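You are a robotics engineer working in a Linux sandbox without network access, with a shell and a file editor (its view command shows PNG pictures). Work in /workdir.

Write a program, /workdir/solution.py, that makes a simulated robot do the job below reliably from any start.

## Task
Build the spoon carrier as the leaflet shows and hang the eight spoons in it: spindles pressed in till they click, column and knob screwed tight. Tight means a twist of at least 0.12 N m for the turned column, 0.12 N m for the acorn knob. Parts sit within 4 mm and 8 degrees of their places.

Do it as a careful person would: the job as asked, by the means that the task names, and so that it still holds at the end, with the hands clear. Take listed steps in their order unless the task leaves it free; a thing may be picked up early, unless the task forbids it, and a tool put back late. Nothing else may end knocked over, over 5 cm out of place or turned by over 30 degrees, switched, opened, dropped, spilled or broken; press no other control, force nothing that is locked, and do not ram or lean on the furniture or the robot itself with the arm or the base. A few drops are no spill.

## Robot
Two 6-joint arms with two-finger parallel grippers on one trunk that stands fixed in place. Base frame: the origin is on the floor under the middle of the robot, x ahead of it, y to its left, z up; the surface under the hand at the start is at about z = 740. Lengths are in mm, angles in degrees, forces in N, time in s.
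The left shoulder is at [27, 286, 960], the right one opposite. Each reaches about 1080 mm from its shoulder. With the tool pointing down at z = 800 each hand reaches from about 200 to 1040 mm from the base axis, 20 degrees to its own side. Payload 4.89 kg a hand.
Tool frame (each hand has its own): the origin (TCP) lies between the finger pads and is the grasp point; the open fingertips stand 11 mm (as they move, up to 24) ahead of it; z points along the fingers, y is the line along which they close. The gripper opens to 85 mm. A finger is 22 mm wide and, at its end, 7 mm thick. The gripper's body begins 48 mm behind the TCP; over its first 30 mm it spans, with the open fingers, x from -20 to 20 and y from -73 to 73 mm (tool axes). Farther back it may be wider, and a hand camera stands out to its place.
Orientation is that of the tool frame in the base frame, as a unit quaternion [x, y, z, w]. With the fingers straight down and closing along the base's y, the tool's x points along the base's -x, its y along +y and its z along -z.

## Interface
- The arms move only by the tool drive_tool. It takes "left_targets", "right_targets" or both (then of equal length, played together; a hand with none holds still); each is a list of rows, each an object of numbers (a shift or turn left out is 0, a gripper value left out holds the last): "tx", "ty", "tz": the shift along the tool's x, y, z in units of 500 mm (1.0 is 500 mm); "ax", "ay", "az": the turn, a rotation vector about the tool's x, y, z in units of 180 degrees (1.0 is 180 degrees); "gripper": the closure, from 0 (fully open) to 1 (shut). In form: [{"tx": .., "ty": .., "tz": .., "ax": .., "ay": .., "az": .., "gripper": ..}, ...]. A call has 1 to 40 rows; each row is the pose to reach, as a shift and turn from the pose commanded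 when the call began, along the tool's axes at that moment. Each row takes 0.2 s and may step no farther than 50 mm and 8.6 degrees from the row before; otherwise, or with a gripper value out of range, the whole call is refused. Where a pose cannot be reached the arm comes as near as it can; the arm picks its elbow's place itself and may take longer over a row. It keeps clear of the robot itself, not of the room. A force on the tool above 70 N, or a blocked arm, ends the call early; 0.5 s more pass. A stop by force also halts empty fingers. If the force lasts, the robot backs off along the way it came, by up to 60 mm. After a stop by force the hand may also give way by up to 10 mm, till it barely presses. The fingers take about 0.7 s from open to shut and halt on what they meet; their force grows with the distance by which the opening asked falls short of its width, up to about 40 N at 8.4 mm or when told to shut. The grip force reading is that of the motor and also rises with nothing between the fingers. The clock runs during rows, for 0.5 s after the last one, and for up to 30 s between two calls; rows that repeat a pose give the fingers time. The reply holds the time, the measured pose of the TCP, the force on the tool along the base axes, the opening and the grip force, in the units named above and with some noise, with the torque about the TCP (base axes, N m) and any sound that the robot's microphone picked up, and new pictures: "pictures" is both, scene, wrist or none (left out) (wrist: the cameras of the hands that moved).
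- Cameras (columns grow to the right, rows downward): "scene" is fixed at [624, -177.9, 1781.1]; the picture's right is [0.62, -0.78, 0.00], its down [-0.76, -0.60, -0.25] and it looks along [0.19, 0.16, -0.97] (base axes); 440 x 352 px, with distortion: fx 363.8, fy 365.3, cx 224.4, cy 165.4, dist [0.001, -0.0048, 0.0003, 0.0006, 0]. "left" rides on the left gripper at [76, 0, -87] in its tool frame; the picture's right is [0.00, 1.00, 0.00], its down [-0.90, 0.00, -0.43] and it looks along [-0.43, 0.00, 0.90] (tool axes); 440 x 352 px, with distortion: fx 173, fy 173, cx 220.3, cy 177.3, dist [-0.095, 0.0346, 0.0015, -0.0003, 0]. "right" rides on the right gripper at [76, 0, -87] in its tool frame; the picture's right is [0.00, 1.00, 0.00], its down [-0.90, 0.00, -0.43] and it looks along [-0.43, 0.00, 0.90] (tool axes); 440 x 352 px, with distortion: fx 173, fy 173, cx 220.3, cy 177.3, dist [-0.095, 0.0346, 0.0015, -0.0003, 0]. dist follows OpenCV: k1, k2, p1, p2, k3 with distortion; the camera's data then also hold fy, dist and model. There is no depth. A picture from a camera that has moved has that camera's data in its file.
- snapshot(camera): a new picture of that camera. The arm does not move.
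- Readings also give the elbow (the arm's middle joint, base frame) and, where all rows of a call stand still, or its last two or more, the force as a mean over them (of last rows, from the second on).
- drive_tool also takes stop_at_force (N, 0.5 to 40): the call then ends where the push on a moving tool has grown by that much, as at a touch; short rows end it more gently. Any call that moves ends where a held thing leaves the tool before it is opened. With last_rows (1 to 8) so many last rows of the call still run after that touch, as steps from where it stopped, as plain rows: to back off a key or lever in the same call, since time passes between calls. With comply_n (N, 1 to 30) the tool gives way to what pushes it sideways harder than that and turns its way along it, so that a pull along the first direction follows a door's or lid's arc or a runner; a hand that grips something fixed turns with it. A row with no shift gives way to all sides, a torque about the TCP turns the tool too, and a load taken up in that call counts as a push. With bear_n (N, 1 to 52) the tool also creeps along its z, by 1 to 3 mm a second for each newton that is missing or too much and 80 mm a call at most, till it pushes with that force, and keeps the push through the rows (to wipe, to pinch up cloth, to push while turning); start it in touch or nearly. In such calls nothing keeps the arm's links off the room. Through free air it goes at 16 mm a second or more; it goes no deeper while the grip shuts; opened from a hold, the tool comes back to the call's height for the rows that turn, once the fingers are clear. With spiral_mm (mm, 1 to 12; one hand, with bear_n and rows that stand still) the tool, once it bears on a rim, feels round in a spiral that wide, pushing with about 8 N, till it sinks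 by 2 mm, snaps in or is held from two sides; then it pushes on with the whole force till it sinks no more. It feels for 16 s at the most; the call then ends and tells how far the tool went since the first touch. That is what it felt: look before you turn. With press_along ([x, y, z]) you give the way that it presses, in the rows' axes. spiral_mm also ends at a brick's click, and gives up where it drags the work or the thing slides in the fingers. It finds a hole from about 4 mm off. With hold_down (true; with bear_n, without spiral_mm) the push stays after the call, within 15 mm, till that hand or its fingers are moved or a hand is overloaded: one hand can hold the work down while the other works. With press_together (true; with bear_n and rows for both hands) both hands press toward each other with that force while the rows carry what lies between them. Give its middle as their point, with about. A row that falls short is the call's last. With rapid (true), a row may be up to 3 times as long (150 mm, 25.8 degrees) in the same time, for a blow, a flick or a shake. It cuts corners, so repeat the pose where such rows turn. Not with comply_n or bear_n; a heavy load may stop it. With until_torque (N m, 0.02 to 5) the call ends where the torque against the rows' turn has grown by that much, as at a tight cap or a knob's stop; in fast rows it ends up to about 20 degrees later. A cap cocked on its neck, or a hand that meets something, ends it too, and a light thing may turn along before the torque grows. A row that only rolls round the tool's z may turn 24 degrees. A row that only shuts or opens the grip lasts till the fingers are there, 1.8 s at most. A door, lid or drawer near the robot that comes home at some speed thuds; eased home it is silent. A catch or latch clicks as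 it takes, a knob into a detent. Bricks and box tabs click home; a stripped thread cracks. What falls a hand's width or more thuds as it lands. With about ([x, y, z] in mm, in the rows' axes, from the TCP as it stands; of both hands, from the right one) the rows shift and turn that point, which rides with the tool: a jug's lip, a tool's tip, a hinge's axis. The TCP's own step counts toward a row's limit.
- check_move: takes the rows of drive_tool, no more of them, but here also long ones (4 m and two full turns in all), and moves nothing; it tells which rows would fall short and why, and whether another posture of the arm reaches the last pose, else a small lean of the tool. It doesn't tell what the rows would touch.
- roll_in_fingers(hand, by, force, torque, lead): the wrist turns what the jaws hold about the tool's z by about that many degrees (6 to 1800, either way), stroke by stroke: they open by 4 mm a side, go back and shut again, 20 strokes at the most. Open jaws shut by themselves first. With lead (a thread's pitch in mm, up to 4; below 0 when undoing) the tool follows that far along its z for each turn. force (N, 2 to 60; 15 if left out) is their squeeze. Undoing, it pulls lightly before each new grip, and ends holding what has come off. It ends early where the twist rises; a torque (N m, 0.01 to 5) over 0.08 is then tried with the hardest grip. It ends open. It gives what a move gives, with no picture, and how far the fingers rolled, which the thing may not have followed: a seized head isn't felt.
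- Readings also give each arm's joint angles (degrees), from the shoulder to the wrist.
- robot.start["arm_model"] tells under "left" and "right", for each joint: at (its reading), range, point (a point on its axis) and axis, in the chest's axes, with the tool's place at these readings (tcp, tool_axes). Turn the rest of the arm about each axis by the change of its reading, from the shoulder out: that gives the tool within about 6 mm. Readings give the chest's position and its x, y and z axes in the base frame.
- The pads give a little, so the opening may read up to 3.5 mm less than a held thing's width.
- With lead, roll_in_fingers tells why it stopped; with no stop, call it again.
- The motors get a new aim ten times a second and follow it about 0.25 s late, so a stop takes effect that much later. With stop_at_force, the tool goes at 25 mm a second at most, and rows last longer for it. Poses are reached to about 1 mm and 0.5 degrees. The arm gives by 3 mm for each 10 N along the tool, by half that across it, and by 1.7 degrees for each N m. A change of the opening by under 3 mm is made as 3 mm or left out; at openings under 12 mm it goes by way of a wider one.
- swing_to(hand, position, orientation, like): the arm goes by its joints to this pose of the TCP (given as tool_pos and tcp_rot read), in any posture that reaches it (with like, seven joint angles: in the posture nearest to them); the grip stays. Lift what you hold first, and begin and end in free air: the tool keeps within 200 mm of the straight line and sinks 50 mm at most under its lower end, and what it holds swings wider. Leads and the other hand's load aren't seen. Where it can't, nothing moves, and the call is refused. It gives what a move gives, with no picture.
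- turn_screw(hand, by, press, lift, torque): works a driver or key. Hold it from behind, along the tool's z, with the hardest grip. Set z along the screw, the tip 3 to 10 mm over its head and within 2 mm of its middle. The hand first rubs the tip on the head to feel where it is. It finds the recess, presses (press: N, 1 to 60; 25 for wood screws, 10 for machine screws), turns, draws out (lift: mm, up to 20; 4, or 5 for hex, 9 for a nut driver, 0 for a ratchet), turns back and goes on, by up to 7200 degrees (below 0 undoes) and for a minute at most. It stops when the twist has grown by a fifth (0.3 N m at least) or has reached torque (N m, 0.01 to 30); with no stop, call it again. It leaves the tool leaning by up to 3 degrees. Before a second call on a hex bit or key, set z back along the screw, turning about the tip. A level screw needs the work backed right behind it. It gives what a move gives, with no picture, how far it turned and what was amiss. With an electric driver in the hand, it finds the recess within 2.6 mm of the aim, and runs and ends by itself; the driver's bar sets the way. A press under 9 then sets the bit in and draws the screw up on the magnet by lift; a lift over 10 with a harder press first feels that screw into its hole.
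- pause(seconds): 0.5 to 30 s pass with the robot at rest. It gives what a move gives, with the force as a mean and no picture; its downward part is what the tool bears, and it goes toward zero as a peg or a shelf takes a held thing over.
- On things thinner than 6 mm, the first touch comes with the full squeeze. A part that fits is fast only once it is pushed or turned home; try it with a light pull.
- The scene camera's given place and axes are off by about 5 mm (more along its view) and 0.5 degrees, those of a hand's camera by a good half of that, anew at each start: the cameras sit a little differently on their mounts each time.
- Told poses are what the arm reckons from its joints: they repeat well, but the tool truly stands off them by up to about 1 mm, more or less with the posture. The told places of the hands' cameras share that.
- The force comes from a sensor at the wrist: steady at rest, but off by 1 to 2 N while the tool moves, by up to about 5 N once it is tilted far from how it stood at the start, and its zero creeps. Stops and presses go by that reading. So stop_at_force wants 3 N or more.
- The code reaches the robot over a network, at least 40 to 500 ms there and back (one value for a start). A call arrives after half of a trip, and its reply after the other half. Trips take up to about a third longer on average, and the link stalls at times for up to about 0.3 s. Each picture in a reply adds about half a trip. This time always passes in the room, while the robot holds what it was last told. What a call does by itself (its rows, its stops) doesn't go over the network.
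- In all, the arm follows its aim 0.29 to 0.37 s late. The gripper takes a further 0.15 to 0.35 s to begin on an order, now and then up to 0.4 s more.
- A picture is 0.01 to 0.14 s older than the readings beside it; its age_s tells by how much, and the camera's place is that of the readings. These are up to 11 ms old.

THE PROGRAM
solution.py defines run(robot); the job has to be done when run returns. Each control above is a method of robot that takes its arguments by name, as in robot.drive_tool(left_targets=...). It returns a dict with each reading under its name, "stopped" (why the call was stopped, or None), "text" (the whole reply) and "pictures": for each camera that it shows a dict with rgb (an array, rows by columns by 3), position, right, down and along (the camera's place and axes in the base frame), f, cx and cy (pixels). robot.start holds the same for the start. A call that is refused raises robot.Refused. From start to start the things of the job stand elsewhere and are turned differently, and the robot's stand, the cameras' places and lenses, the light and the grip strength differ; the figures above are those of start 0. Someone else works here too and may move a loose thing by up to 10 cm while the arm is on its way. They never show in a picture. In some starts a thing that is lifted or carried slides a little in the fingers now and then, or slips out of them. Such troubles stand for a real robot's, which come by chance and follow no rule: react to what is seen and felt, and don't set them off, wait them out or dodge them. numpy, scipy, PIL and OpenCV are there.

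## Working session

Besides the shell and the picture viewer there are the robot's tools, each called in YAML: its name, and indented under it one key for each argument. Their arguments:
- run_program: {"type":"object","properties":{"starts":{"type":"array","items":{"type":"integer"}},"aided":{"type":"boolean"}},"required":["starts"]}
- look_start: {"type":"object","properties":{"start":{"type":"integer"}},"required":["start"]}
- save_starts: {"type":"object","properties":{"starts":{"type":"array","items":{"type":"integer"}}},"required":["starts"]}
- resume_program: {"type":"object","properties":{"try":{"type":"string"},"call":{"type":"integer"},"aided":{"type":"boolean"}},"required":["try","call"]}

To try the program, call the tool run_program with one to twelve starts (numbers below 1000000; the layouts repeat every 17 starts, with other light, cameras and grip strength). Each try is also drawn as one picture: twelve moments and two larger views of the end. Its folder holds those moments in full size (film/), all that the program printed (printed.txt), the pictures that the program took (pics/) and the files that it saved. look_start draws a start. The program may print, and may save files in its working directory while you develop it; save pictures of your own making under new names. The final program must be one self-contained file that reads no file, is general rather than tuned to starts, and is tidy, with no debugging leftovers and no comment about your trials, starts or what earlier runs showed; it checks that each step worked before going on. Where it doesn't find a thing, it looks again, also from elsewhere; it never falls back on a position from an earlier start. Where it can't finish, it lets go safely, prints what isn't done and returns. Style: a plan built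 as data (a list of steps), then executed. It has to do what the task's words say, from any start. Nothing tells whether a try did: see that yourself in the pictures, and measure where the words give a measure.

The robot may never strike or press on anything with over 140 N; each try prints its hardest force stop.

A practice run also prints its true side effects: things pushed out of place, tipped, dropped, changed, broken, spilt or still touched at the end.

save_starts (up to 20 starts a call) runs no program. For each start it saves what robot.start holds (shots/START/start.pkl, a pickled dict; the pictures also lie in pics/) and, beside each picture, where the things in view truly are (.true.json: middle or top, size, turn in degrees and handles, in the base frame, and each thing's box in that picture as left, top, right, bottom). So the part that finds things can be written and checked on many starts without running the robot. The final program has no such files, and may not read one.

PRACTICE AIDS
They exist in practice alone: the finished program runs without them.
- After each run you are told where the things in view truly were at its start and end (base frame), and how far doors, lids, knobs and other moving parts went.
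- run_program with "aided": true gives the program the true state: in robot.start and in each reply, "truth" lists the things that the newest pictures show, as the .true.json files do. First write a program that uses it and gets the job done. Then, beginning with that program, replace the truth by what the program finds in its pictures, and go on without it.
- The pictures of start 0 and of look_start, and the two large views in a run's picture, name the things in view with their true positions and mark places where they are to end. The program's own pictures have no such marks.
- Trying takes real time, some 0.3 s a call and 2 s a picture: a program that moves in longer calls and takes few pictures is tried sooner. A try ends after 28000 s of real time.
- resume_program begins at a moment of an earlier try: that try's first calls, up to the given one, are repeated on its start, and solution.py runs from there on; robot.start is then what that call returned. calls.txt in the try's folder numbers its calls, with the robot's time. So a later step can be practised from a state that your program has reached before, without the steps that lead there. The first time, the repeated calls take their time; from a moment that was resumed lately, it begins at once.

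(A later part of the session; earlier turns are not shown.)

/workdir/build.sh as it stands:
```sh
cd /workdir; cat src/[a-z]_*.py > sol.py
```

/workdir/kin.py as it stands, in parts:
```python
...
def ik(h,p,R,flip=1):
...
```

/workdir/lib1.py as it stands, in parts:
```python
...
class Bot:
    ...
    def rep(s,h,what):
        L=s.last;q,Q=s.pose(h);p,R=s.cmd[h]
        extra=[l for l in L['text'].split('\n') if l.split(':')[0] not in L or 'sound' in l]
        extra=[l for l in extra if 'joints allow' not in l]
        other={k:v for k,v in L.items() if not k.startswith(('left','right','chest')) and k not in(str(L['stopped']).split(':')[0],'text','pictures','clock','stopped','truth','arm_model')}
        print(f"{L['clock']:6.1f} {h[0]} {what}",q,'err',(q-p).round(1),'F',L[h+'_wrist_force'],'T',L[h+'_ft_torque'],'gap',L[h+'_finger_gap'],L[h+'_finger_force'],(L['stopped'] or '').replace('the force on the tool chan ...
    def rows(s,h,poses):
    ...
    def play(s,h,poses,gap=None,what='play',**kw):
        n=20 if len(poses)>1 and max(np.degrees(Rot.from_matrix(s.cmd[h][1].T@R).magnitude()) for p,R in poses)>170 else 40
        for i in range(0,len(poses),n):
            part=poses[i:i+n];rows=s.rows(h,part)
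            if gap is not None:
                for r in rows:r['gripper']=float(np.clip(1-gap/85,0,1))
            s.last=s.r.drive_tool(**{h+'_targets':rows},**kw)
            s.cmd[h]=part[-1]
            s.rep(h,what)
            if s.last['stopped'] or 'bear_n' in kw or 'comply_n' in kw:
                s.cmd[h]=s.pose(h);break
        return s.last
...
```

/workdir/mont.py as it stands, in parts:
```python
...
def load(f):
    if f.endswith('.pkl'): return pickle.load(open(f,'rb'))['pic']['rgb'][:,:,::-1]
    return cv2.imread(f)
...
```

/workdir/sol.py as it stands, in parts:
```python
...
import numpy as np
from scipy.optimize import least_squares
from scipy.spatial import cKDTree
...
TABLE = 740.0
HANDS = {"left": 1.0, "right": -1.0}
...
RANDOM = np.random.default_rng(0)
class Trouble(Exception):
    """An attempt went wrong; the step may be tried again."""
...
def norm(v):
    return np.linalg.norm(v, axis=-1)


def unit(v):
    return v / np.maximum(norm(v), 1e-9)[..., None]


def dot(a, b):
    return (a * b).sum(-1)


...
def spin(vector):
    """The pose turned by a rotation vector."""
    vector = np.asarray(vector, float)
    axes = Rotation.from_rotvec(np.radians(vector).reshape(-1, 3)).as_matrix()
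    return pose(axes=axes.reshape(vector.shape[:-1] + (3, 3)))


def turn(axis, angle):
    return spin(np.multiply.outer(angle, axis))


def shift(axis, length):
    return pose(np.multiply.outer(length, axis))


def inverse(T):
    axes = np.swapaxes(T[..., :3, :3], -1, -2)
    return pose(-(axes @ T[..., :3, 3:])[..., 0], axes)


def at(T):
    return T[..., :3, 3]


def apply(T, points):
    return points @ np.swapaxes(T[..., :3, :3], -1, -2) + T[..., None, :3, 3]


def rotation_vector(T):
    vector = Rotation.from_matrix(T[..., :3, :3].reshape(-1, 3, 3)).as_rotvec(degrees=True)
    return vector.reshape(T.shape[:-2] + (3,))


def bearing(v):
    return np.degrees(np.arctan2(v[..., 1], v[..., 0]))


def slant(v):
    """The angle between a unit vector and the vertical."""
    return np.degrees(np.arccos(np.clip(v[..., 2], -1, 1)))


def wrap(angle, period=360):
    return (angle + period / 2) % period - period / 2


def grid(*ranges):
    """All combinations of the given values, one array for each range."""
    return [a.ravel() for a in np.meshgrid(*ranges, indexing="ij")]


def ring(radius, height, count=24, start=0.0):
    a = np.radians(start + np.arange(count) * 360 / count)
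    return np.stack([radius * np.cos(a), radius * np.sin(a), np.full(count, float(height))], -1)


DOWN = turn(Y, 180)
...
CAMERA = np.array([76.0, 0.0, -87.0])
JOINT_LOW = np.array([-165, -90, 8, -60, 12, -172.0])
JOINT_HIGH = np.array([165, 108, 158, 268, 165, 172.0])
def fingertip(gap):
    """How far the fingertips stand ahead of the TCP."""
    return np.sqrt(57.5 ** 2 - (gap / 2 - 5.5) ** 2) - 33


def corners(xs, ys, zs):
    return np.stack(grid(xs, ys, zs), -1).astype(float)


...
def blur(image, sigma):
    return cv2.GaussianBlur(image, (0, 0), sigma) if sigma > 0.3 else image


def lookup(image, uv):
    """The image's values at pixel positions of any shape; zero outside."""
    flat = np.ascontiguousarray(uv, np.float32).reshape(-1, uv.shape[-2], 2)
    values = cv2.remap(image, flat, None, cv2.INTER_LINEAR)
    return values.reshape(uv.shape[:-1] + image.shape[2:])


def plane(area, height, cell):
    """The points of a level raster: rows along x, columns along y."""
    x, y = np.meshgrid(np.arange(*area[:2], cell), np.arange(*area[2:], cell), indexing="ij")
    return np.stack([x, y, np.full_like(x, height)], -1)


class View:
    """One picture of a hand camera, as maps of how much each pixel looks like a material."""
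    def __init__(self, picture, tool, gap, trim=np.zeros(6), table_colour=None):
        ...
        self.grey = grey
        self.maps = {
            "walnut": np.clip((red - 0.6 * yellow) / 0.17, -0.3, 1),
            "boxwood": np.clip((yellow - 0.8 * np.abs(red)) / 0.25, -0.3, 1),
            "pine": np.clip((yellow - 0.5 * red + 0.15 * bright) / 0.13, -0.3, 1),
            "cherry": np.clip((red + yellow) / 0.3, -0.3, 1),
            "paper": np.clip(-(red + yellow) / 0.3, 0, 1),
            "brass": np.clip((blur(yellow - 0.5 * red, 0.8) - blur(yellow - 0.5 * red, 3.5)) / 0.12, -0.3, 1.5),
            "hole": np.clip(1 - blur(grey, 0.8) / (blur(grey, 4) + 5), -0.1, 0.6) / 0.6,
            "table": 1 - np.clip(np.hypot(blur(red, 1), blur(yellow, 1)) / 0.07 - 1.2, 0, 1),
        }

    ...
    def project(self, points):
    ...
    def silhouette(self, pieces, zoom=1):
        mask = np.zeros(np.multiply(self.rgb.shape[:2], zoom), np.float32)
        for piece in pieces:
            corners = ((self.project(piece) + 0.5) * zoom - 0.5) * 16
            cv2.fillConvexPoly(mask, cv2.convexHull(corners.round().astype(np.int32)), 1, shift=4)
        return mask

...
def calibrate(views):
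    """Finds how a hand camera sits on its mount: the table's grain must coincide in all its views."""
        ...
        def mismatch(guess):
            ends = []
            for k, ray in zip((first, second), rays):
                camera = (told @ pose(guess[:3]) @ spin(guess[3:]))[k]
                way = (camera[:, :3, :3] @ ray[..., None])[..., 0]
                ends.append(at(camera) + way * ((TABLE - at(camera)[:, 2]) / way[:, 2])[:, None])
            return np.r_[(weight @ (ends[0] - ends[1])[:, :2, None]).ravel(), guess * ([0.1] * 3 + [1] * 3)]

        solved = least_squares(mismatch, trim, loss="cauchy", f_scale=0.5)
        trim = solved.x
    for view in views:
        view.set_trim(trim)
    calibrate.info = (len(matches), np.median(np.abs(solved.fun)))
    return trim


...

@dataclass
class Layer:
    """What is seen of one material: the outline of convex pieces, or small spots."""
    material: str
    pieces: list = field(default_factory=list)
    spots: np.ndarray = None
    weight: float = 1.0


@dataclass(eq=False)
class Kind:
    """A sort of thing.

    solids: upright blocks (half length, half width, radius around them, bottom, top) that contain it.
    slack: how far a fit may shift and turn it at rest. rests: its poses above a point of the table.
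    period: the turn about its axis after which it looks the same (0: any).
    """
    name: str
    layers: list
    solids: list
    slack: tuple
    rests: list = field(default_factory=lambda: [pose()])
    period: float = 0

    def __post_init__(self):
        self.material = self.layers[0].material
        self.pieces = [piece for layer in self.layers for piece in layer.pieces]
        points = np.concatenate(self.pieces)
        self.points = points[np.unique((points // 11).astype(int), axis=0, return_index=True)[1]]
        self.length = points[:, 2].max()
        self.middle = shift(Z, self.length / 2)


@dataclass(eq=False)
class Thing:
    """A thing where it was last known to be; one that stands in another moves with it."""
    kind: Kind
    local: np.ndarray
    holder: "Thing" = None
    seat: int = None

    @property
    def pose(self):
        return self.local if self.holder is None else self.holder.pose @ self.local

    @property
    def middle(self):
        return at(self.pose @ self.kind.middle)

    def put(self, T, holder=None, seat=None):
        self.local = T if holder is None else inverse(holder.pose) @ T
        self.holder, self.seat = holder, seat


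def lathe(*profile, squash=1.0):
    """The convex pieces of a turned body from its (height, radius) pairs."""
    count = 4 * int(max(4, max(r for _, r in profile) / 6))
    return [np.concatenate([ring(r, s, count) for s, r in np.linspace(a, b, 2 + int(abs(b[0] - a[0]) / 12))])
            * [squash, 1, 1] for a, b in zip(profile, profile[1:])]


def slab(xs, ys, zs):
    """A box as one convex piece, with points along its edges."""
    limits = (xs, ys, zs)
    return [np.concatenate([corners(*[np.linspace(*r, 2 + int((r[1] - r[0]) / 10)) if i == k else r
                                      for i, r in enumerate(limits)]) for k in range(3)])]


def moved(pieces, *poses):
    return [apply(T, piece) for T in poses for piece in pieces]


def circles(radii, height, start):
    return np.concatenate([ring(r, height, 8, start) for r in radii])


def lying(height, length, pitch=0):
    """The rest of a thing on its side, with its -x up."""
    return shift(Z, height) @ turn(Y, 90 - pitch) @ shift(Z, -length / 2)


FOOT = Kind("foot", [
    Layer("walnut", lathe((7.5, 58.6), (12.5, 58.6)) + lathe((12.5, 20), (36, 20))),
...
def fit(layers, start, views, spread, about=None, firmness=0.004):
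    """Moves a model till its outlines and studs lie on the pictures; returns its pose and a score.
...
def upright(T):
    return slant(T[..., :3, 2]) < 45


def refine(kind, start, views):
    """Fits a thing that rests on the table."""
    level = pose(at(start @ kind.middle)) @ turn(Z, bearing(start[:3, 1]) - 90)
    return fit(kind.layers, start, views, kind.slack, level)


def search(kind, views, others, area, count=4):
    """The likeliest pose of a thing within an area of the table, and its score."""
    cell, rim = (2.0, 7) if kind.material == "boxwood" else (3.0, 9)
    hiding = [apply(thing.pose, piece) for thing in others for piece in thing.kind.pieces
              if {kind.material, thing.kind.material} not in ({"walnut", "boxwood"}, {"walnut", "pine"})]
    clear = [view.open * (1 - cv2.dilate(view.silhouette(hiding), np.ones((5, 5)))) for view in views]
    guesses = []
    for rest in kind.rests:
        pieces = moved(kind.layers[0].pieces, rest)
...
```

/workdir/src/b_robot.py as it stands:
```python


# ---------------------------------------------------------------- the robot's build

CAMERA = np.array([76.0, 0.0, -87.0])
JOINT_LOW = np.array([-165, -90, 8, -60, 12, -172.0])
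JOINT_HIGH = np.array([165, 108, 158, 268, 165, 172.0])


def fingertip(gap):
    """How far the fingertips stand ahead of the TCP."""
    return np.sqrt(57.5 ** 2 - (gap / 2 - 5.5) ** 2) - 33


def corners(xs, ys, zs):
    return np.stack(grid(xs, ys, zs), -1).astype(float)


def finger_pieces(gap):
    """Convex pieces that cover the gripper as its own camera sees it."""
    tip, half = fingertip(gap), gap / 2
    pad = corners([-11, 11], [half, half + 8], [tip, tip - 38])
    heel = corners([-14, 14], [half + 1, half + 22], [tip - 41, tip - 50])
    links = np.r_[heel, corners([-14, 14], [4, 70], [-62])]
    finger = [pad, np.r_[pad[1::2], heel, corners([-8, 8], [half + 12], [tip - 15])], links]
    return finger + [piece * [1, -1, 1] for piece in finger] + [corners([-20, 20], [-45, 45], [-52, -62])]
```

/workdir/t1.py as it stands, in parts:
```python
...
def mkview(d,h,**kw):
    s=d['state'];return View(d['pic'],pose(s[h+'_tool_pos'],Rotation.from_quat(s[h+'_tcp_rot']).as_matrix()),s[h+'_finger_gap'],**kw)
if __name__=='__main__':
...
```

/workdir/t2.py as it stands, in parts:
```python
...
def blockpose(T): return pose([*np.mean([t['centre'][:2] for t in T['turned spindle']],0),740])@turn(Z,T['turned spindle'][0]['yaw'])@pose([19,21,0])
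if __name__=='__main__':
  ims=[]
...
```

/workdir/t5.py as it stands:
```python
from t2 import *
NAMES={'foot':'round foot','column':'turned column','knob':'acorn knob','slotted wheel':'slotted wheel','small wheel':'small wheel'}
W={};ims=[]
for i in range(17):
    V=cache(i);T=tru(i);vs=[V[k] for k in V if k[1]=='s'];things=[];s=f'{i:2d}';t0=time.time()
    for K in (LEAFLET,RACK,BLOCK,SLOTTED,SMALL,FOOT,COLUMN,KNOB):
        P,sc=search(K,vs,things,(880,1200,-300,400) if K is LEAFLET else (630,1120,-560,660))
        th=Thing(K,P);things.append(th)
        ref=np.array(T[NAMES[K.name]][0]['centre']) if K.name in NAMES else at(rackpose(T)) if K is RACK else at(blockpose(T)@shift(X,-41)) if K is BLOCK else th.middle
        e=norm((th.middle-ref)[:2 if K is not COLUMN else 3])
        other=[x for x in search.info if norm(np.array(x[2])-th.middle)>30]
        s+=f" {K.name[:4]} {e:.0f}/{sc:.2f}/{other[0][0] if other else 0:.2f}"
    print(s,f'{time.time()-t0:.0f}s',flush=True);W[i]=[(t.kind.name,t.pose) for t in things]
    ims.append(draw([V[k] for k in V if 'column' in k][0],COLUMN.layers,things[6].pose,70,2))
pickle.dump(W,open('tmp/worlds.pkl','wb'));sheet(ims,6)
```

```bash
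cd /workdir && cat >> src/b_robot.py <<'EOF'


def hand_spheres(gap):
    """Spheres (x, y, z, radius) that cover the gripper and its camera."""
    tip, half = fingertip(gap), gap / 2
    finger = [(x, half + 4, tip - back, 4) for x in (-7, 0, 7) for back in (4, 11, 18)]
    finger += [(x, half + 7, tip - back, 7) for x in (-4, 4) for back in (25, 34)]
    finger += [(0, y, z, 14) for y, z in np.linspace((half + 12, tip - 47), (44 + 0.35 * half, -56), 3)]
    finger += [(0, 26, -68, 22), (0, 42 + 0.25 * half, -68, 22)]
    body = [(0, 0, -68, 22), (0, 0, -112, 40), (0, 0, -150, 44), (0, 0, -195, 48), (48, 0, -100, 24), (82, 0, -98, 32)]
    return np.r_[finger, np.multiply(finger, (1, -1, 1, 1)), body]


def shoulder(hand):
    return np.array([60, 420 * HANDS[hand], 960])


@dataclass
class Posture:
    """How an arm stands for a stack of tool poses."""
    possible: np.ndarray
    strain: np.ndarray
    roll: np.ndarray
    links: np.ndarray


def posture(hand, tools):
    side, way = HANDS[hand], tools[..., :3, 2]
    wrist = at(tools) - 242 * way - shoulder(hand)
    swing = np.radians(bearing(wrist)) + side * np.arcsin(np.minimum(134 / norm(wrist[..., :2]), 1))
    out = np.stack([np.cos(swing), np.sin(swing), 0 * swing], -1)
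    across = np.cross(Z, out)
    link = unit(np.cross(way, across))
    knuckle = wrist - 100 * link
    ahead, up = dot(knuckle, out), knuckle[..., 2]
    stretch = np.hypot(ahead, up)
    bend = np.arccos(np.clip((stretch ** 2 - 425 ** 2 - 392 ** 2) / (2 * 425 * 392), -1, 1))
    lift = np.arctan2(ahead, up) - np.arctan2(392 * np.sin(bend), 425 + 392 * np.cos(bend))
    pitch = lift + bend - np.arctan2(dot(link, out), link[..., 2])
    roll = -side * np.arctan2(dot(np.cross(tools[..., :3, 0], link), way), -dot(link, tools[..., :3, 0]))
    angles = np.degrees(np.stack([-side * swing, lift, bend, pitch + np.pi / 2,
                                  np.pi / 2 + side * np.arcsin(dot(way, across).clip(-1, 1)), roll], -1))
    angles[..., 3] = wrap(angles[..., 3] - 104) + 104
    spare = np.minimum(angles - JOINT_LOW, JOINT_HIGH - angles)
    elbow = 425 * (np.sin(lift)[..., None] * out + np.cos(lift)[..., None] * Z)
    forearm = ahead[..., None] * out + up[..., None] * Z
    links = [wrist, knuckle, (wrist + knuckle) / 2, (knuckle + forearm) / 2]
    links += [forearm + t * (elbow - forearm) for t in (0, 0.15, 0.3, 0.45, 0.6)]
    strain = ((1 - spare / (25, 10, 22, 25, 30, 12)).clip(0) ** 2).sum(-1) * 2
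    return Posture((spare > 0).all(-1), strain, angles[..., 5], np.stack(links, -2) + shoulder(hand))


def between(hand, start, end, stride=None, swing=None, shares=None):
    """Poses on the straight way from start to end, rolling the way that the wrist allows."""
    axis = np.cross(start[:3, 2], end[:3, 2])
    tilt = unit(axis) * np.degrees(np.arctan2(norm(axis), start[:3, 2] @ end[:3, 2]))
    twist = bearing((inverse(spin(tilt) @ start) @ end)[:3, 0])
    rolls = posture(hand, np.array([start, end])).roll
    twist += 360 * round((HANDS[hand] * (rolls[0] - rolls[1]) - twist) / 360)
    if shares is None:
        count = max(1, norm(at(end) - at(start)) / stride, np.hypot(norm(tilt), twist) / swing)
        shares = np.linspace(0, 1, int(np.ceil(count)) + 1)[1:]
    poses = turn(tilt, shares) @ start @ turn(Z, shares * twist)
    poses[:, :3, 3] = at(start) + np.outer(shares, at(end) - at(start))
    return poses
EOF
python3 - <<'EOF'
s=open('/workdir/src/d_parts.py').read()
s=s[:s.index('FOOT = Kind')]
s=s.replace('''@dataclass(eq=False)
class Kind:''','''@dataclass
class Grasp:
    """The tool's pose in a part's frame, the width gripped, the opening to come with, and a cost."""
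    pose: np.ndarray
    width: float
    opening: float
    cost: float


@dataclass(eq=False)
class Kind:''')
a=s.index('    solids: upright');b=s.index('    def __post_init__')
s=s[:a]+'''    solids: upright blocks (half length, half width, radius around them, bottom, top) that contain it.
    slack: how far a fit may shift and turn it at rest; sure: the score from which it counts as seen.
    rests: its poses above a point of the table; period: the turn after which it looks the same (0: any).
    """
    name: str
    layers: list
    solids: list
    slack: tuple
    sure: float
    rests: list = field(default_factory=lambda: [pose()])
    period: float = 0
    grasps: list = field(default_factory=list)

'''+s[b:]
s=s.replace('''        self.middle = shift(Z, self.length / 2)
''','''        self.middle = shift(Z, self.length / 2)
        self.size = norm(points - at(self.middle)).max()
        self.turns = turn(Z, np.arange(0, 360, self.period or 15))
''')
a=s.index('    kind: Kind\n');b=s.index('def lathe(')
s=s[:a]+'''    kind: Kind
    local: np.ndarray
    holder: object = None
    lost: bool = False
    fast: bool = False

    @property
    def pose(self):
        return self.local if self.holder is None else self.holder.pose @ self.local

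    @property
    def middle(self):
        return at(self.pose @ self.kind.middle)

    def put(self, T, holder=None):
        self.local, self.holder, self.lost = T if holder is None else inverse(holder.pose) @ T, holder, False


@dataclass(eq=False)
class Seat:
    """A place for a part in a holder, or on the table if there is none.

    The part comes in from rise above it, can first touch at depth above it, and is in within play of it.
    """
    holder: Thing
    local: np.ndarray
    rise: float = 40
    depth: float = 6
    play: float = 5

    @property
    def pose(self):
        return self.local if self.holder is None else self.holder.pose @ self.local


'''+s[b:]
s+='''def grasp(tilt, height, width, ahead, aside=0, room=16, cost=0):
    """The point of the part's axis at height lies at (aside, 0, ahead) in a tool that leans by tilt from that axis."""
    return Grasp(shift(Z, height) @ turn(Y, tilt) @ DOWN @ pose((-aside, 0, -ahead)), width, width + room, cost)


def side_grasp(tilt, height, width, depth, aside=0, **more):
    """A grasp of a lying part whose fingers reach only depth below its axis."""
    sine, cosine = np.sin(np.radians(abs(tilt))), np.cos(np.radians(tilt))
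    ahead = fingertip(width) - (depth - (11 - aside) * cosine) / sine
    return grasp(tilt, height, width, ahead, aside * np.sign(tilt), **more)


def hub_grasps(*tilts):
    return [grasp(t, 12 + abs(t) / 33, 30, 23.7, -np.clip(t / 2, -9, 9), cost=abs(t - tilts[0]) / 15) for t in tilts]


FOOT = Kind(
    "foot",
    [Layer("walnut", lathe((7.5, 58.6), (12.5, 58.6)) + lathe((12.5, 20), (36, 20))),
     Layer("paper", lathe((36, 4), (52, 4)), weight=0.5)],
    solids=[(0, 0, 62, 0, 14), (0, 0, 20, 0, 36), (0, 0, 4, 0, 52)], slack=(4, 4, 0, 0, 0, 0), sure=0.27,
    grasps=[grasp(t, 29, 40, 12, -4 * np.sign(t), room=20, cost=abs(t) / 30) for t in (0, 15, 28, 40, -15, -28)])

COLUMN = Kind(
    "column",
    [Layer("walnut", lathe((0, 15), (9, 15), (15, 11), (22, 12.5), (31, 13.3), (40, 12.8), (52, 10.5), (62, 9.5),
                           (66, 11), (68, 10), (76, 15), (79, 15), (79, 7), (141, 7), (141, 5.2), (162, 5.2))),
     Layer("paper", lathe((162, 4), (177, 4)), weight=0.2)],
    solids=[(0, 0, 15, 0, 79), (0, 0, 7, 79, 141), (0, 0, 5, 141, 177)], slack=(12, 4, 5, 0, 5, 4), sure=0.22,
    rests=[lying(15, 177), lying(28, 177)],
    grasps=[side_grasp(t, height, width, 12.5, cost=cost + abs(abs(t) - 50) / 30)
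            for height, width, cost in ((34, 27, 0), (102, 14, 2)) for t in (-38, -48, -60, -75, -90, -110, 75, 110)])

SLOTTED = Kind(
    "slotted wheel",
    [Layer("walnut", lathe((0, 82.5), (10, 82.5)) + lathe((10, 15), (22, 15))),
     Layer("brass", spots=circles((60, 68, 76), 10.5, 22.5))],
    solids=[(0, 0, 83, 0, 10), (0, 0, 15, 0, 22)], slack=(4, 4, 0, 0, 0, 7), sure=0.33, period=45,
    grasps=hub_grasps(33, 27, 42, 0))

SMALL = Kind(
    "small wheel",
    [Layer("walnut", lathe((0, 52), (10, 52)) + lathe((10, 15), (22, 15))),
     Layer("brass", spots=circles((28, 44), 10.5, 0))],
    solids=[(0, 0, 52, 0, 10), (0, 0, 15, 0, 22)], slack=(4, 4, 0, 0, 0, 7), sure=0.33, period=45,
    grasps=hub_grasps(0, 14, 28, -14))

SPINDLE = Kind(
    "spindle",
    [Layer("boxwood", lathe((0, 4.5), (10, 4.5), (10, 6.5), (14, 5.5), (24, 7), (38, 4.5), (44, 6.5), (48, 4.5),
                            (52, 6.2), (58, 6.2), (61, 5), (61, 3.1), (66, 3.1), (69, 1.5)))],
    solids=[(0, 0, 6.5, 0, 61), (0, 0, 3, 61, 69)], slack=(4, 3, 0, 0, 0, 7), sure=0.17, rests=[lying(7, 69)],
    grasps=[grasp(t, 52, 12.5, 12.5, room=10, cost=abs(t) / 20) for t in (0, -10, 10, -20, 20, -30)]
    + [side_grasp(t, 50, 12.5, 5, 4, room=12, cost=4) for t in (-62, -80, 70)])

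KNOB = Kind(
    "knob",
    [Layer("boxwood", lathe((0, 12), (5, 12), (5, 10), (8, 10), (13, 13.6), (24, 13.6), (31, 9), (35, 2.5), (38, 2)))],
    solids=[(0, 0, 13.6, 0, 29), (0, 0, 6, 29, 38)], slack=(4, 4, 0, 0, 0, 15), sure=0.17,
    rests=[lying(13.3, 38), pose()],
    grasps=[side_grasp(t, 18, 27, 11.5, cost=abs(abs(t) - 60) / 30) for t in (-48, -60, -72, -88, -112, 48, 60, 72, 112)]
    + [grasp(t, 18, 27, 15) for t in (0, 20)])

BOWL = slab((-2.5, 2.5), (-10.5, 10.5), (85, 91)) + moved(
    lathe((91, 7), (96, 12.5), (103, 15), (109, 15.5), (116, 14.6), (123, 11.5), (128, 6.5), (130, 2), squash=0.26),
    shift(X, -2))

SPOON = Kind(
    "spoon",
    [Layer("boxwood", lathe((0, 3), (4, 6), (85, 6), squash=0.42) + BOWL)],
    solids=[(0, 3.5, 2.5, 0, 85), (0, 11.5, 4, 85, 130)], slack=(5, 3, 0, 0, 0, 4), sure=0.2,
    rests=[lying(4, 130)], period=360,
    grasps=[grasp(t, 108, 31, 12, 2, room=13, cost=abs(t + 5) / 20) for t in (-5, 6, -14, -22, -30, -38)])

BLOCK = Kind(
    "spindle block", [Layer("pine", slab((-120, 120), (-41.5, 41.5), (0, 15.5)))],
    solids=[(120, 42, 0, 0, 16), (80, 0, 4, 0, 28)], slack=(4, 4, 0, 0, 0, 3), sure=0.22, period=180)

RACK = Kind(
    "spoon rack", [Layer("cherry", slab((-48.4, 48.4), (-120.2, 120.2), (0, 109)))],
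    solids=[(49, 121, 0, 0, 109)], slack=(4, 4, 0, 0, 0, 3), sure=0.17, period=180)

LEAFLET = Kind(
    "leaflet",
    [Layer("paper", slab((0, 3), (-210, 210), (0, 40)), weight=0.3),
     Layer("paper", slab((0, 3), (-210, 210), (0, 300)))],
    solids=[(4, 212, 0, 0, 310)], slack=(5, 35, 0, 0, 0, 2), sure=0.2, rests=[turn(Y, 30)], period=180)

EIGHTHS = np.arange(8) * 45.0

# For each part: its holder in the carrier, its seats there, and their rise, depth and play.
ASSEMBLY = {
    COLUMN: (FOOT, [shift(Z, 41)], 30, 11, 5),
    SLOTTED: (FOOT, [shift(Z, 115)], 118, 98, 6),
    SPINDLE: (SLOTTED, pose(ring(41.5, 2, 8, 22.5)), 78, 8, 4),
    SMALL: (SLOTTED, [shift(Z, 61)], 58, 37, 4.5),
    KNOB: (FOOT, [shift(Z, 207)], 26, 6, 3),
    SPOON: (SLOTTED, turn(Z, EIGHTHS) @ pose((-70.5, 0, -76)), 102, 86, 10),
}

# The same for the parts that come standing in a holder; a spoon's hollow faces its -x.
SUPPLY = {
    SPINDLE: (BLOCK, pose(corners([-15, 23, 61, 99], [-21, 21], [7])), 75, 9, 4),
    SPOON: (RACK, pose(corners([-28, 28], [-84, -28, 28, 84], [24])), 105, 85, 10),
}
'''
open('/workdir/src/d_parts.py','w').write(s)
s=open('/workdir/src/c_view.py').read()
s=s.replace('''            "hole": np.clip(1 - blur(grey, 0.8) / (blur(grey, 4) + 5), -0.1, 0.6) / 0.6,\n''','').replace("    calibrate.info = (len(matches), np.median(np.abs(solved.fun)))\n","")
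s=s.replace('''        solved = least_squares(mismatch, trim, loss="cauchy", f_scale=0.5)
        trim = solved.x''','''        trim = least_squares(mismatch, trim, loss="cauchy", f_scale=0.5).x''')
open('/workdir/src/c_view.py','w').write(s)
EOF
sh build.sh; python3 t5.py; python3 - <<'EOF'
from sol import *
import kin
r=np.random.default_rng(0)
T=pose(r.uniform([600,-200,800],[900,300,1000],(50,3)))@spin(r.normal(size=(50,3))*[25,25,90])@DOWN
for h in HANDS:
    q,m=kin.ik(h,at(T),T[:,:3,:3]);p=posture(h,T);print(np.abs(q[:,5]-p.roll).max(),(p.possible==((q>JOINT_LOW)&(q<JOINT_HIGH)).all(1)).all(),p.possible.mean())
    P=between(h,T[0],T[1],40,7.5);print(np.abs(P[-1]-T[1]).max(),posture(h,P).roll.round())
EOF
```

```text
 0 leaf 0/0.47/0.00 spoo 0/0.35/0.20 spin 2/0.47/0.30 slot 0/0.62/0.00 smal 1/0.55/0.11 foot 1/0.54/0.00 colu 2/0.43/0.29 knob 4/0.27/0.00 10s
 1 leaf 0/0.52/0.00 spoo 1/0.35/0.18 spin 2/0.48/0.34 slot 1/0.55/0.00 smal 1/0.52/0.00 foot 1/0.53/0.00 colu 2/0.43/0.19 knob 3/0.30/0.00 10s
 2 leaf 0/0.40/0.00 spoo 2/0.39/0.20 spin 3/0.49/0.00 slot 2/0.62/0.00 smal 2/0.56/0.12 foot 1/0.52/0.00 colu 2/0.45/0.00 knob 1/0.43/0.00 7s
 3 leaf 0/0.52/0.00 spoo 2/0.38/0.17 spin 1/0.54/0.36 slot 1/0.56/0.00 smal 1/0.57/0.10 foot 1/0.55/0.00 colu 1/0.42/0.15 knob 10/0.25/0.00 9s
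 4 leaf 0/0.39/0.00 spoo 1/0.33/0.17 spin 4/0.39/0.21 slot 0/0.58/0.00 smal 0/0.50/0.00 foot 1/0.50/0.00 colu 1/0.40/0.14 knob 2/0.37/0.00 10s
 5 leaf 0/0.49/0.00 spoo 1/0.30/0.13 spin 2/0.51/0.33 slot 1/0.57/0.00 smal 1/0.55/0.12 foot 1/0.55/0.00 colu 1/0.46/0.28 knob 6/0.35/0.00 8s
 6 leaf 0/0.52/0.37 spoo 2/0.39/0.15 spin 1/0.56/0.38 slot 0/0.67/0.00 smal 0/0.59/0.11 foot 1/0.56/0.00 colu 1/0.47/0.21 knob 2/0.36/0.00 9s
 7 leaf 0/0.51/0.33 spoo 1/0.35/0.19 spin 0/0.49/0.33 slot 2/0.60/0.00 smal 1/0.57/0.11 foot 2/0.53/0.00 colu 2/0.44/0.16 knob 1/0.42/0.00 11s
 8 leaf 0/0.51/0.00 spoo 2/0.34/0.17 spin 3/0.48/0.32 slot 1/0.61/0.00 smal 2/0.63/0.13 foot 1/0.56/0.00 colu 2/0.45/0.31 knob 3/0.35/0.00 10s
 9 leaf 0/0.47/0.00 spoo 0/0.29/0.15 spin 4/0.35/0.23 slot 1/0.53/0.00 smal 1/0.49/0.12 foot 1/0.50/0.00 colu 1/0.40/0.00 knob 1/0.32/0.00 10s
10 leaf 0/0.54/0.00 spoo 1/0.42/0.21 spin 2/0.52/0.00 slot 0/0.67/0.00 smal 1/0.65/0.11 foot 0/0.58/0.00 colu 1/0.49/0.20 knob 5/0.30/0.00 8s
11 leaf 0/0.50/0.00 spoo 1/0.39/0.20 spin 2/0.49/0.31 slot 0/0.66/0.00 smal 0/0.63/0.13 foot 2/0.57/0.00 colu 1/0.47/0.17 knob 3/0.30/0.00 8s
12 leaf 0/0.53/0.00 spoo 0/0.43/0.22 spin 3/0.46/0.27 slot 2/0.63/0.00 smal 1/0.53/0.00 foot 0/0.54/0.00 colu 1/0.47/0.25 knob 4/0.29/0.00 8s
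13 leaf 0/0.34/0.00 spoo 2/0.37/0.21 spin 3/0.45/0.30 slot 1/0.61/0.00 smal 1/0.57/0.00 foot 0/0.49/0.00 colu 4/0.40/0.23 knob 4/0.28/0.00 8s
14 leaf 0/0.48/0.00 spoo 3/0.28/0.08 spin 2/0.46/0.28 slot 0/0.62/0.00 smal 1/0.52/0.00 foot 2/0.48/0.00 colu 1/0.41/0.20 knob 1/0.31/0.00 13s
15 leaf 0/0.44/0.00 spoo 1/0.31/0.18 spin 1/0.50/0.35 slot 1/0.62/0.06 smal 2/0.54/0.12 foot 1/0.51/0.00 colu 1/0.33/0.17 knob 5/0.24/0.00 10s
16 leaf 0/0.42/0.28 spoo 1/0.35/0.20 spin 4/0.34/0.20 slot 0/0.54/0.00 smal 2/0.50/0.10 foot 2/0.53/0.00 colu 1/0.38/0.15 knob 2/0.36/0.00 10s
2.842170943040401e-14 True 0.76
2.842170943040401e-14 [119. 111. 103.  95.  87.  79.  71.  63.  55.  47.  39.  30.  22.  14.
   6.  -3. -11. -19. -28. -36. -45. -53. -62. -71.]
2.842170943040401e-14 True 0.52
2.842170943040401e-14 [-75. -66. -58. -50. -42. -33. -25. -17.  -8.   0.   8.  17.  25.  33.
  42.  50.  58.  67.  75.  83.  91. 100. 108. 116.]
```

```bash
cd /workdir && python3 - <<'EOF'
s=open('/workdir/src/e_fit.py').read()
s=s[:s.index('def search')]
s+='''def level_map(views, masks, material, raster):
    """How much each point of a raster looks like a material, over all views that show it."""
    total = weight = 0
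    for view, mask in zip(views, masks):
        uv = view.project(raster)
        share = lookup(mask, uv) * unit(view.eye - raster)[..., 2] ** 6
        total, weight = total + share * lookup(view.maps[material], uv), weight + share
    return (total / (weight + 0.02)).astype(np.float32)


def unhidden(views, things):
    pieces = [piece for thing in things for piece in moved(thing.kind.pieces, thing.pose)]
    return [view.open * (1 - cv2.dilate(view.silhouette(pieces), np.ones((5, 5)))) for view in views]


def template(pieces, half, cell, rim):
    """Weights that compare a body, seen from above, with a rim around it."""
    inside = np.zeros((2 * half + 1,) * 2, np.uint8)
    for piece in pieces:
        hull = cv2.convexHull(((piece[:, 1::-1] / cell + half) * 16).round().astype(np.int32))
        cv2.fillConvexPoly(inside, hull, 1, shift=4)
    depth, away = (cv2.distanceTransform(mask, cv2.DIST_L2, 3) * cell for mask in (inside, 1 - inside))
    band, border = (depth > 0) & (depth < 4 * rim), (away > 0) & (away < rim)
    return (band / band.sum() - border / border.sum()).astype(np.float32)


def search(kind, views, others, area, rests=None):
    """The likeliest pose of a thing within an area of the table, and its score."""
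    cell, rim = (2.0, 7) if kind.material == "boxwood" else (3.0, 9)
    distinct = ({"walnut", "boxwood"}, {"walnut", "pine"})
    masks = unhidden(views, [thing for thing in others if {kind.material, thing.kind.material} not in distinct])
    guesses = []
    for rest in rests or kind.rests:
        pieces = moved(kind.layers[0].pieces, rest)
        half = int((norm(np.concatenate(pieces)[:, :2]).max() + rim) / cell) + 2
        level = 0 if kind is LEAFLET else pieces[0][:, 2].max() if upright(rest) else at(rest)[2]
        raster = plane(np.add(area, np.multiply([-1, 1, -1, 1], half * cell)), TABLE + level, cell)
        image = level_map(views, masks, kind.material, raster)
        period = kind.period if upright(rest) else 360
        yaws = np.zeros(1) if period < 90 else np.arange(-period / 2, period / 2, max(3, 200 / half))
        scores = np.array([cv2.matchTemplate(image, template(moved(pieces, turn(Z, yaw)), half, cell, rim),
                                             cv2.TM_CCORR) for yaw in yaws])
        nudges = turn(Z, [-15, 0, 15]) if period == 45 else shift(X, [-20, 0, 20]) if kind is COLUMN else [pose()]
        for _ in range(4):
            k, i, j = np.unravel_index(scores.argmax(), scores.shape)
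            place = pose(raster[i + half, j + half] - level * Z) @ turn(Z, yaws[k])
            guesses += [(scores[k, i, j], place @ nudge @ rest) for nudge in nudges]
            alike = np.abs(wrap(yaws - yaws[k], max(period, 90))) < 40
            scores[alike, max(i - 10, 0):i + 11, max(j - 10, 0):j + 11] = -1
    best = max(score for score, _ in guesses)
    fits = [refine(kind, T, views) + (score,) for score, T in guesses if score >= min(best, 0.6 * best)]
    return max(fits, key=lambda f: f[1] + f[2] / 2)[:2]


def front_edge(views, things):
    """A frame on the table's front edge, its x pointing onto the table."""
    cell = 4.0
    raster = plane((500, 760, -500, 500), TABLE, cell)
    step = np.diff(blur(level_map(views, unhidden(views, things), "table", raster), 1.5), axis=0)
    xs, slopes = grid(np.arange(540, 720, 2.0), np.linspace(-0.2, 0.2, 41))
    rows = (xs[:, None] + slopes[:, None] * raster[0, :, 1] - raster[0, 0, 0]) / cell - 0.5
    best = lookup(step, np.stack(np.broadcast_arrays(np.arange(step.shape[1]), rows), -1)).sum(1).argmax()
    return pose((xs[best], 0, TABLE)) @ turn(Z, -np.degrees(np.arctan(slopes[best])))
'''
open('/workdir/src/e_fit.py','w').write(s)
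EOF
cat > src/f_plan.py <<'EOF'


# ---------------------------------------------------------------- planning

BACK_OFF = 45.0


def root(thing):
    return root(thing.holder) if isinstance(thing.holder, Thing) else thing


class World:
    """What is known of the table: its things, its front edge and where the carrier is to stand."""

    def __init__(self):
        self.things, self.front, self.site = [], None, None

    def all(self, kind):
        return [thing for thing in self.things if thing.kind is kind]

    def one(self, kind):
        return self.all(kind)[0]

    def mounted(self, kind):
        return [thing for thing in self.all(kind) if thing.holder is self.one(ASSEMBLY[kind][0])]

    def carrier(self):
        """The part by which the carrier is best seen from above."""
        return self.one(SLOTTED if self.mounted(SLOTTED) else FOOT)

    def update(self, thing, T):
        """Takes over a measured pose; the foot follows the wheel that stands over it."""
        if thing.holder is not None:
            thing.holder.put(pose((at(T) - at(thing.pose)) * (1, 1, 0)) @ thing.holder.pose)
        if thing.kind.period and upright(T):
            T = T @ turn(Z, thing.kind.period * round(bearing((inverse(T) @ thing.pose)[:3, 0]) / thing.kind.period))
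        thing.put(T, thing.holder)

    def seats(self, table, kind):
        """The empty seats for a kind of part, out of ASSEMBLY or SUPPLY."""
        holder, places, *lengths = table[kind]
        seats = [Seat(self.one(holder), local, *lengths) for local in places]
        return [seat for seat in seats if all(part.holder is not seat.holder or norm(at(part.local) - at(seat.local)) > 12
                                              for part in self.all(kind))]

    def distance(self, points, but=(), far=80.0):
        """From each point to the nearest thing, up to far."""
        flat = points.reshape(-1, 3)
        out, far = np.full(len(flat), np.inf), np.broadcast_to(far, points.shape[:-1]).ravel()
        low = flat[:, 2] - far
        for thing in self.things:
            if thing in but:
                continue
            T = thing.pose
            near = np.flatnonzero(low < apply(T, thing.kind.points)[:, 2].max() + 10)
            near = near[norm(flat[near] - thing.middle) < thing.kind.size + far[near]]
            if not len(near):
                continue
            local = (flat[near] - at(T)) @ T[:3, :3]
            for length, width, radius, bottom, top in thing.kind.solids:
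                beside = (norm((np.abs(local[:, :2]) - (length, width)).clip(0)) - radius).clip(0)
                over = np.maximum(bottom - local[:, 2], local[:, 2] - top).clip(0)
                out[near] = np.minimum(out[near], np.hypot(beside, over))
        return np.minimum(out, far).reshape(points.shape[:-1])

    def room(self, tools, links, gap, but=(), load=None, far=30.0):
        """For each tool pose: the room between arm and things, and that over the table."""
        spheres = hand_spheres(gap)
        if load is not None:
            points = apply(load.local, load.kind.points)
            spheres, but = np.r_[spheres, np.c_[points, np.full(len(points), 2)]], (*but, load)
        centres = np.concatenate([apply(tools, spheres[:, :3]), links], -2)
        radii = np.r_[spheres[:, 3], np.full(links.shape[-2], 56)]
        return (self.distance(centres, but, radii + far) - radii).min(-1), (centres[..., 2] - radii).min(-1) - TABLE

    def price(self, hand, tools, gap, but=(), load=None, wanted=10.0):
        """The cost of each series of tool poses; endless where one is out of reach or touches something."""
        stand = posture(hand, tools)
        cost = np.full(len(tools), np.inf)
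        able = stand.possible.all(1) & (np.ptp(stand.roll, axis=1) < 90)
        if able.any():
            room, height = (a.min(1) for a in self.room(tools[able], stand.links[able], gap, but, load, wanted))
            ease = stand.strain[able].max(1) + np.abs(stand.roll[able, 0]) / 300
            cost[able] = np.where((room > 0.8) & (height > 0.3), ease + 5 * (1 - room / wanted) ** 2, np.inf)
        return cost

    def route(self, hand, start, goal, gap, load=None):
        """Rows of tool poses that lead from start to goal through free air."""
        ends = np.array([start, goal])
        stand = posture(hand, ends)
        if not stand.possible[1]:
            raise Trouble("a pose is out of reach")
        at_ends = np.minimum(*self.room(ends, stand.links, gap, load=load))
        for margin, count in ((22, 0), (22, 120), (13, 200), (6, 500)):
            ways = [detour(hand, start, goal) for _ in range(count)] or [ends]
            for way in sorted(ways, key=lambda way: travelled(way).sum()):
                if not posture(hand, way[1:]).possible.all():
                    continue
                legs = [between(hand, a, b, 7, 2.4) for a, b in zip(way, way[1:])]
                poses = np.concatenate([[start], *legs])
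                gone = np.r_[0, travelled(poses).cumsum()]
                stand = posture(hand, poses)
                if not stand.possible[gone > 20].all() or np.abs(np.diff(stand.roll)).max() > 30:
                    continue
                room = np.minimum(*self.room(poses, stand.links, gap, load=load))
                need = np.minimum(at_ends[0] + 0.15 * gone, at_ends[1] + 0.15 * (gone[-1] - gone))
                if (room > np.minimum(need - 1.5, margin)).all():
                    return thin(poses, room, np.cumsum([len(leg) for leg in legs]))
        raise Trouble("no free way was found")


def travelled(poses):
    """The length of each step between poses, a degree counting as 2 mm."""
    steps = inverse(poses[:-1]) @ poses[1:]
    return np.hypot(norm(at(steps)), 2 * norm(rotation_vector(steps)))


def detour(hand, start, goal):
    """A random way over one or two waypoints that lie higher or nearer to the robot."""
    shares = RANDOM.uniform(0, 1, 1) if RANDOM.random() < 0.3 else (RANDOM.uniform(-0.3, 0.4, 2) + (0, 0.9)).clip(0, 1)
    turned = np.sort(np.where(RANDOM.random(len(shares)) < 0.6, shares, RANDOM.random(len(shares))))
    points, top = between(hand, start, goal, shares=turned), RANDOM.uniform(880, 1130)
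    for point, share in zip(points, shares):
        place = at(start) + share * (at(goal) - at(start))
        home = unit((shoulder(hand) - place) * (1, 1, 0))
        pull, stray, lean = RANDOM.random(3) < (0.4, 0.3, 0.3)
        place += pull * RANDOM.uniform(0, 160) * home + stray * RANDOM.normal(0, 70, 3)
        place[2] = max(place[2], top + RANDOM.normal(0, 20))
        point[:] = pose(place, (turn(np.cross(Z, home), lean * RANDOM.uniform(0, 30)) @ point)[:3, :3])
    return np.array([start, *points, goal])


def thin(poses, room, stops):
    """Picks rows out of a fine path: shorter ones where there is little room, and a rest at each corner."""
    steps = inverse(poses[:-1]) @ poses[1:]
    shares = np.maximum(norm(at(steps)) / 43, norm(rotation_vector(steps)) / 7.6) / np.clip(room[1:] / 28, 0.35, 1)
    rows, filled = [], 0
    for i, share in enumerate(shares):
        if filled + share > 1 and filled:
            rows, filled = rows + [poses[i]], 0
        filled += share
        if i + 1 in stops:
            rows, filled = rows + [poses[i + 1]] * 2, 0
    return np.array(rows)


@dataclass
class Move:
    """One part brought to one seat: take and give are its turns about its own axis at the two ends."""
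    hand: str
    part: Thing
    grasp: Grasp
    take: np.ndarray
    seat: Seat
    give: np.ndarray


def seat_of(part):
    """The place that a part is in now, as a seat."""
    supplied = part.kind in SUPPLY and part.holder is not None
    return Seat(part.holder, part.local, *SUPPLY[part.kind][2:] if supplied else ())


def handling(world, kind, seats, but):
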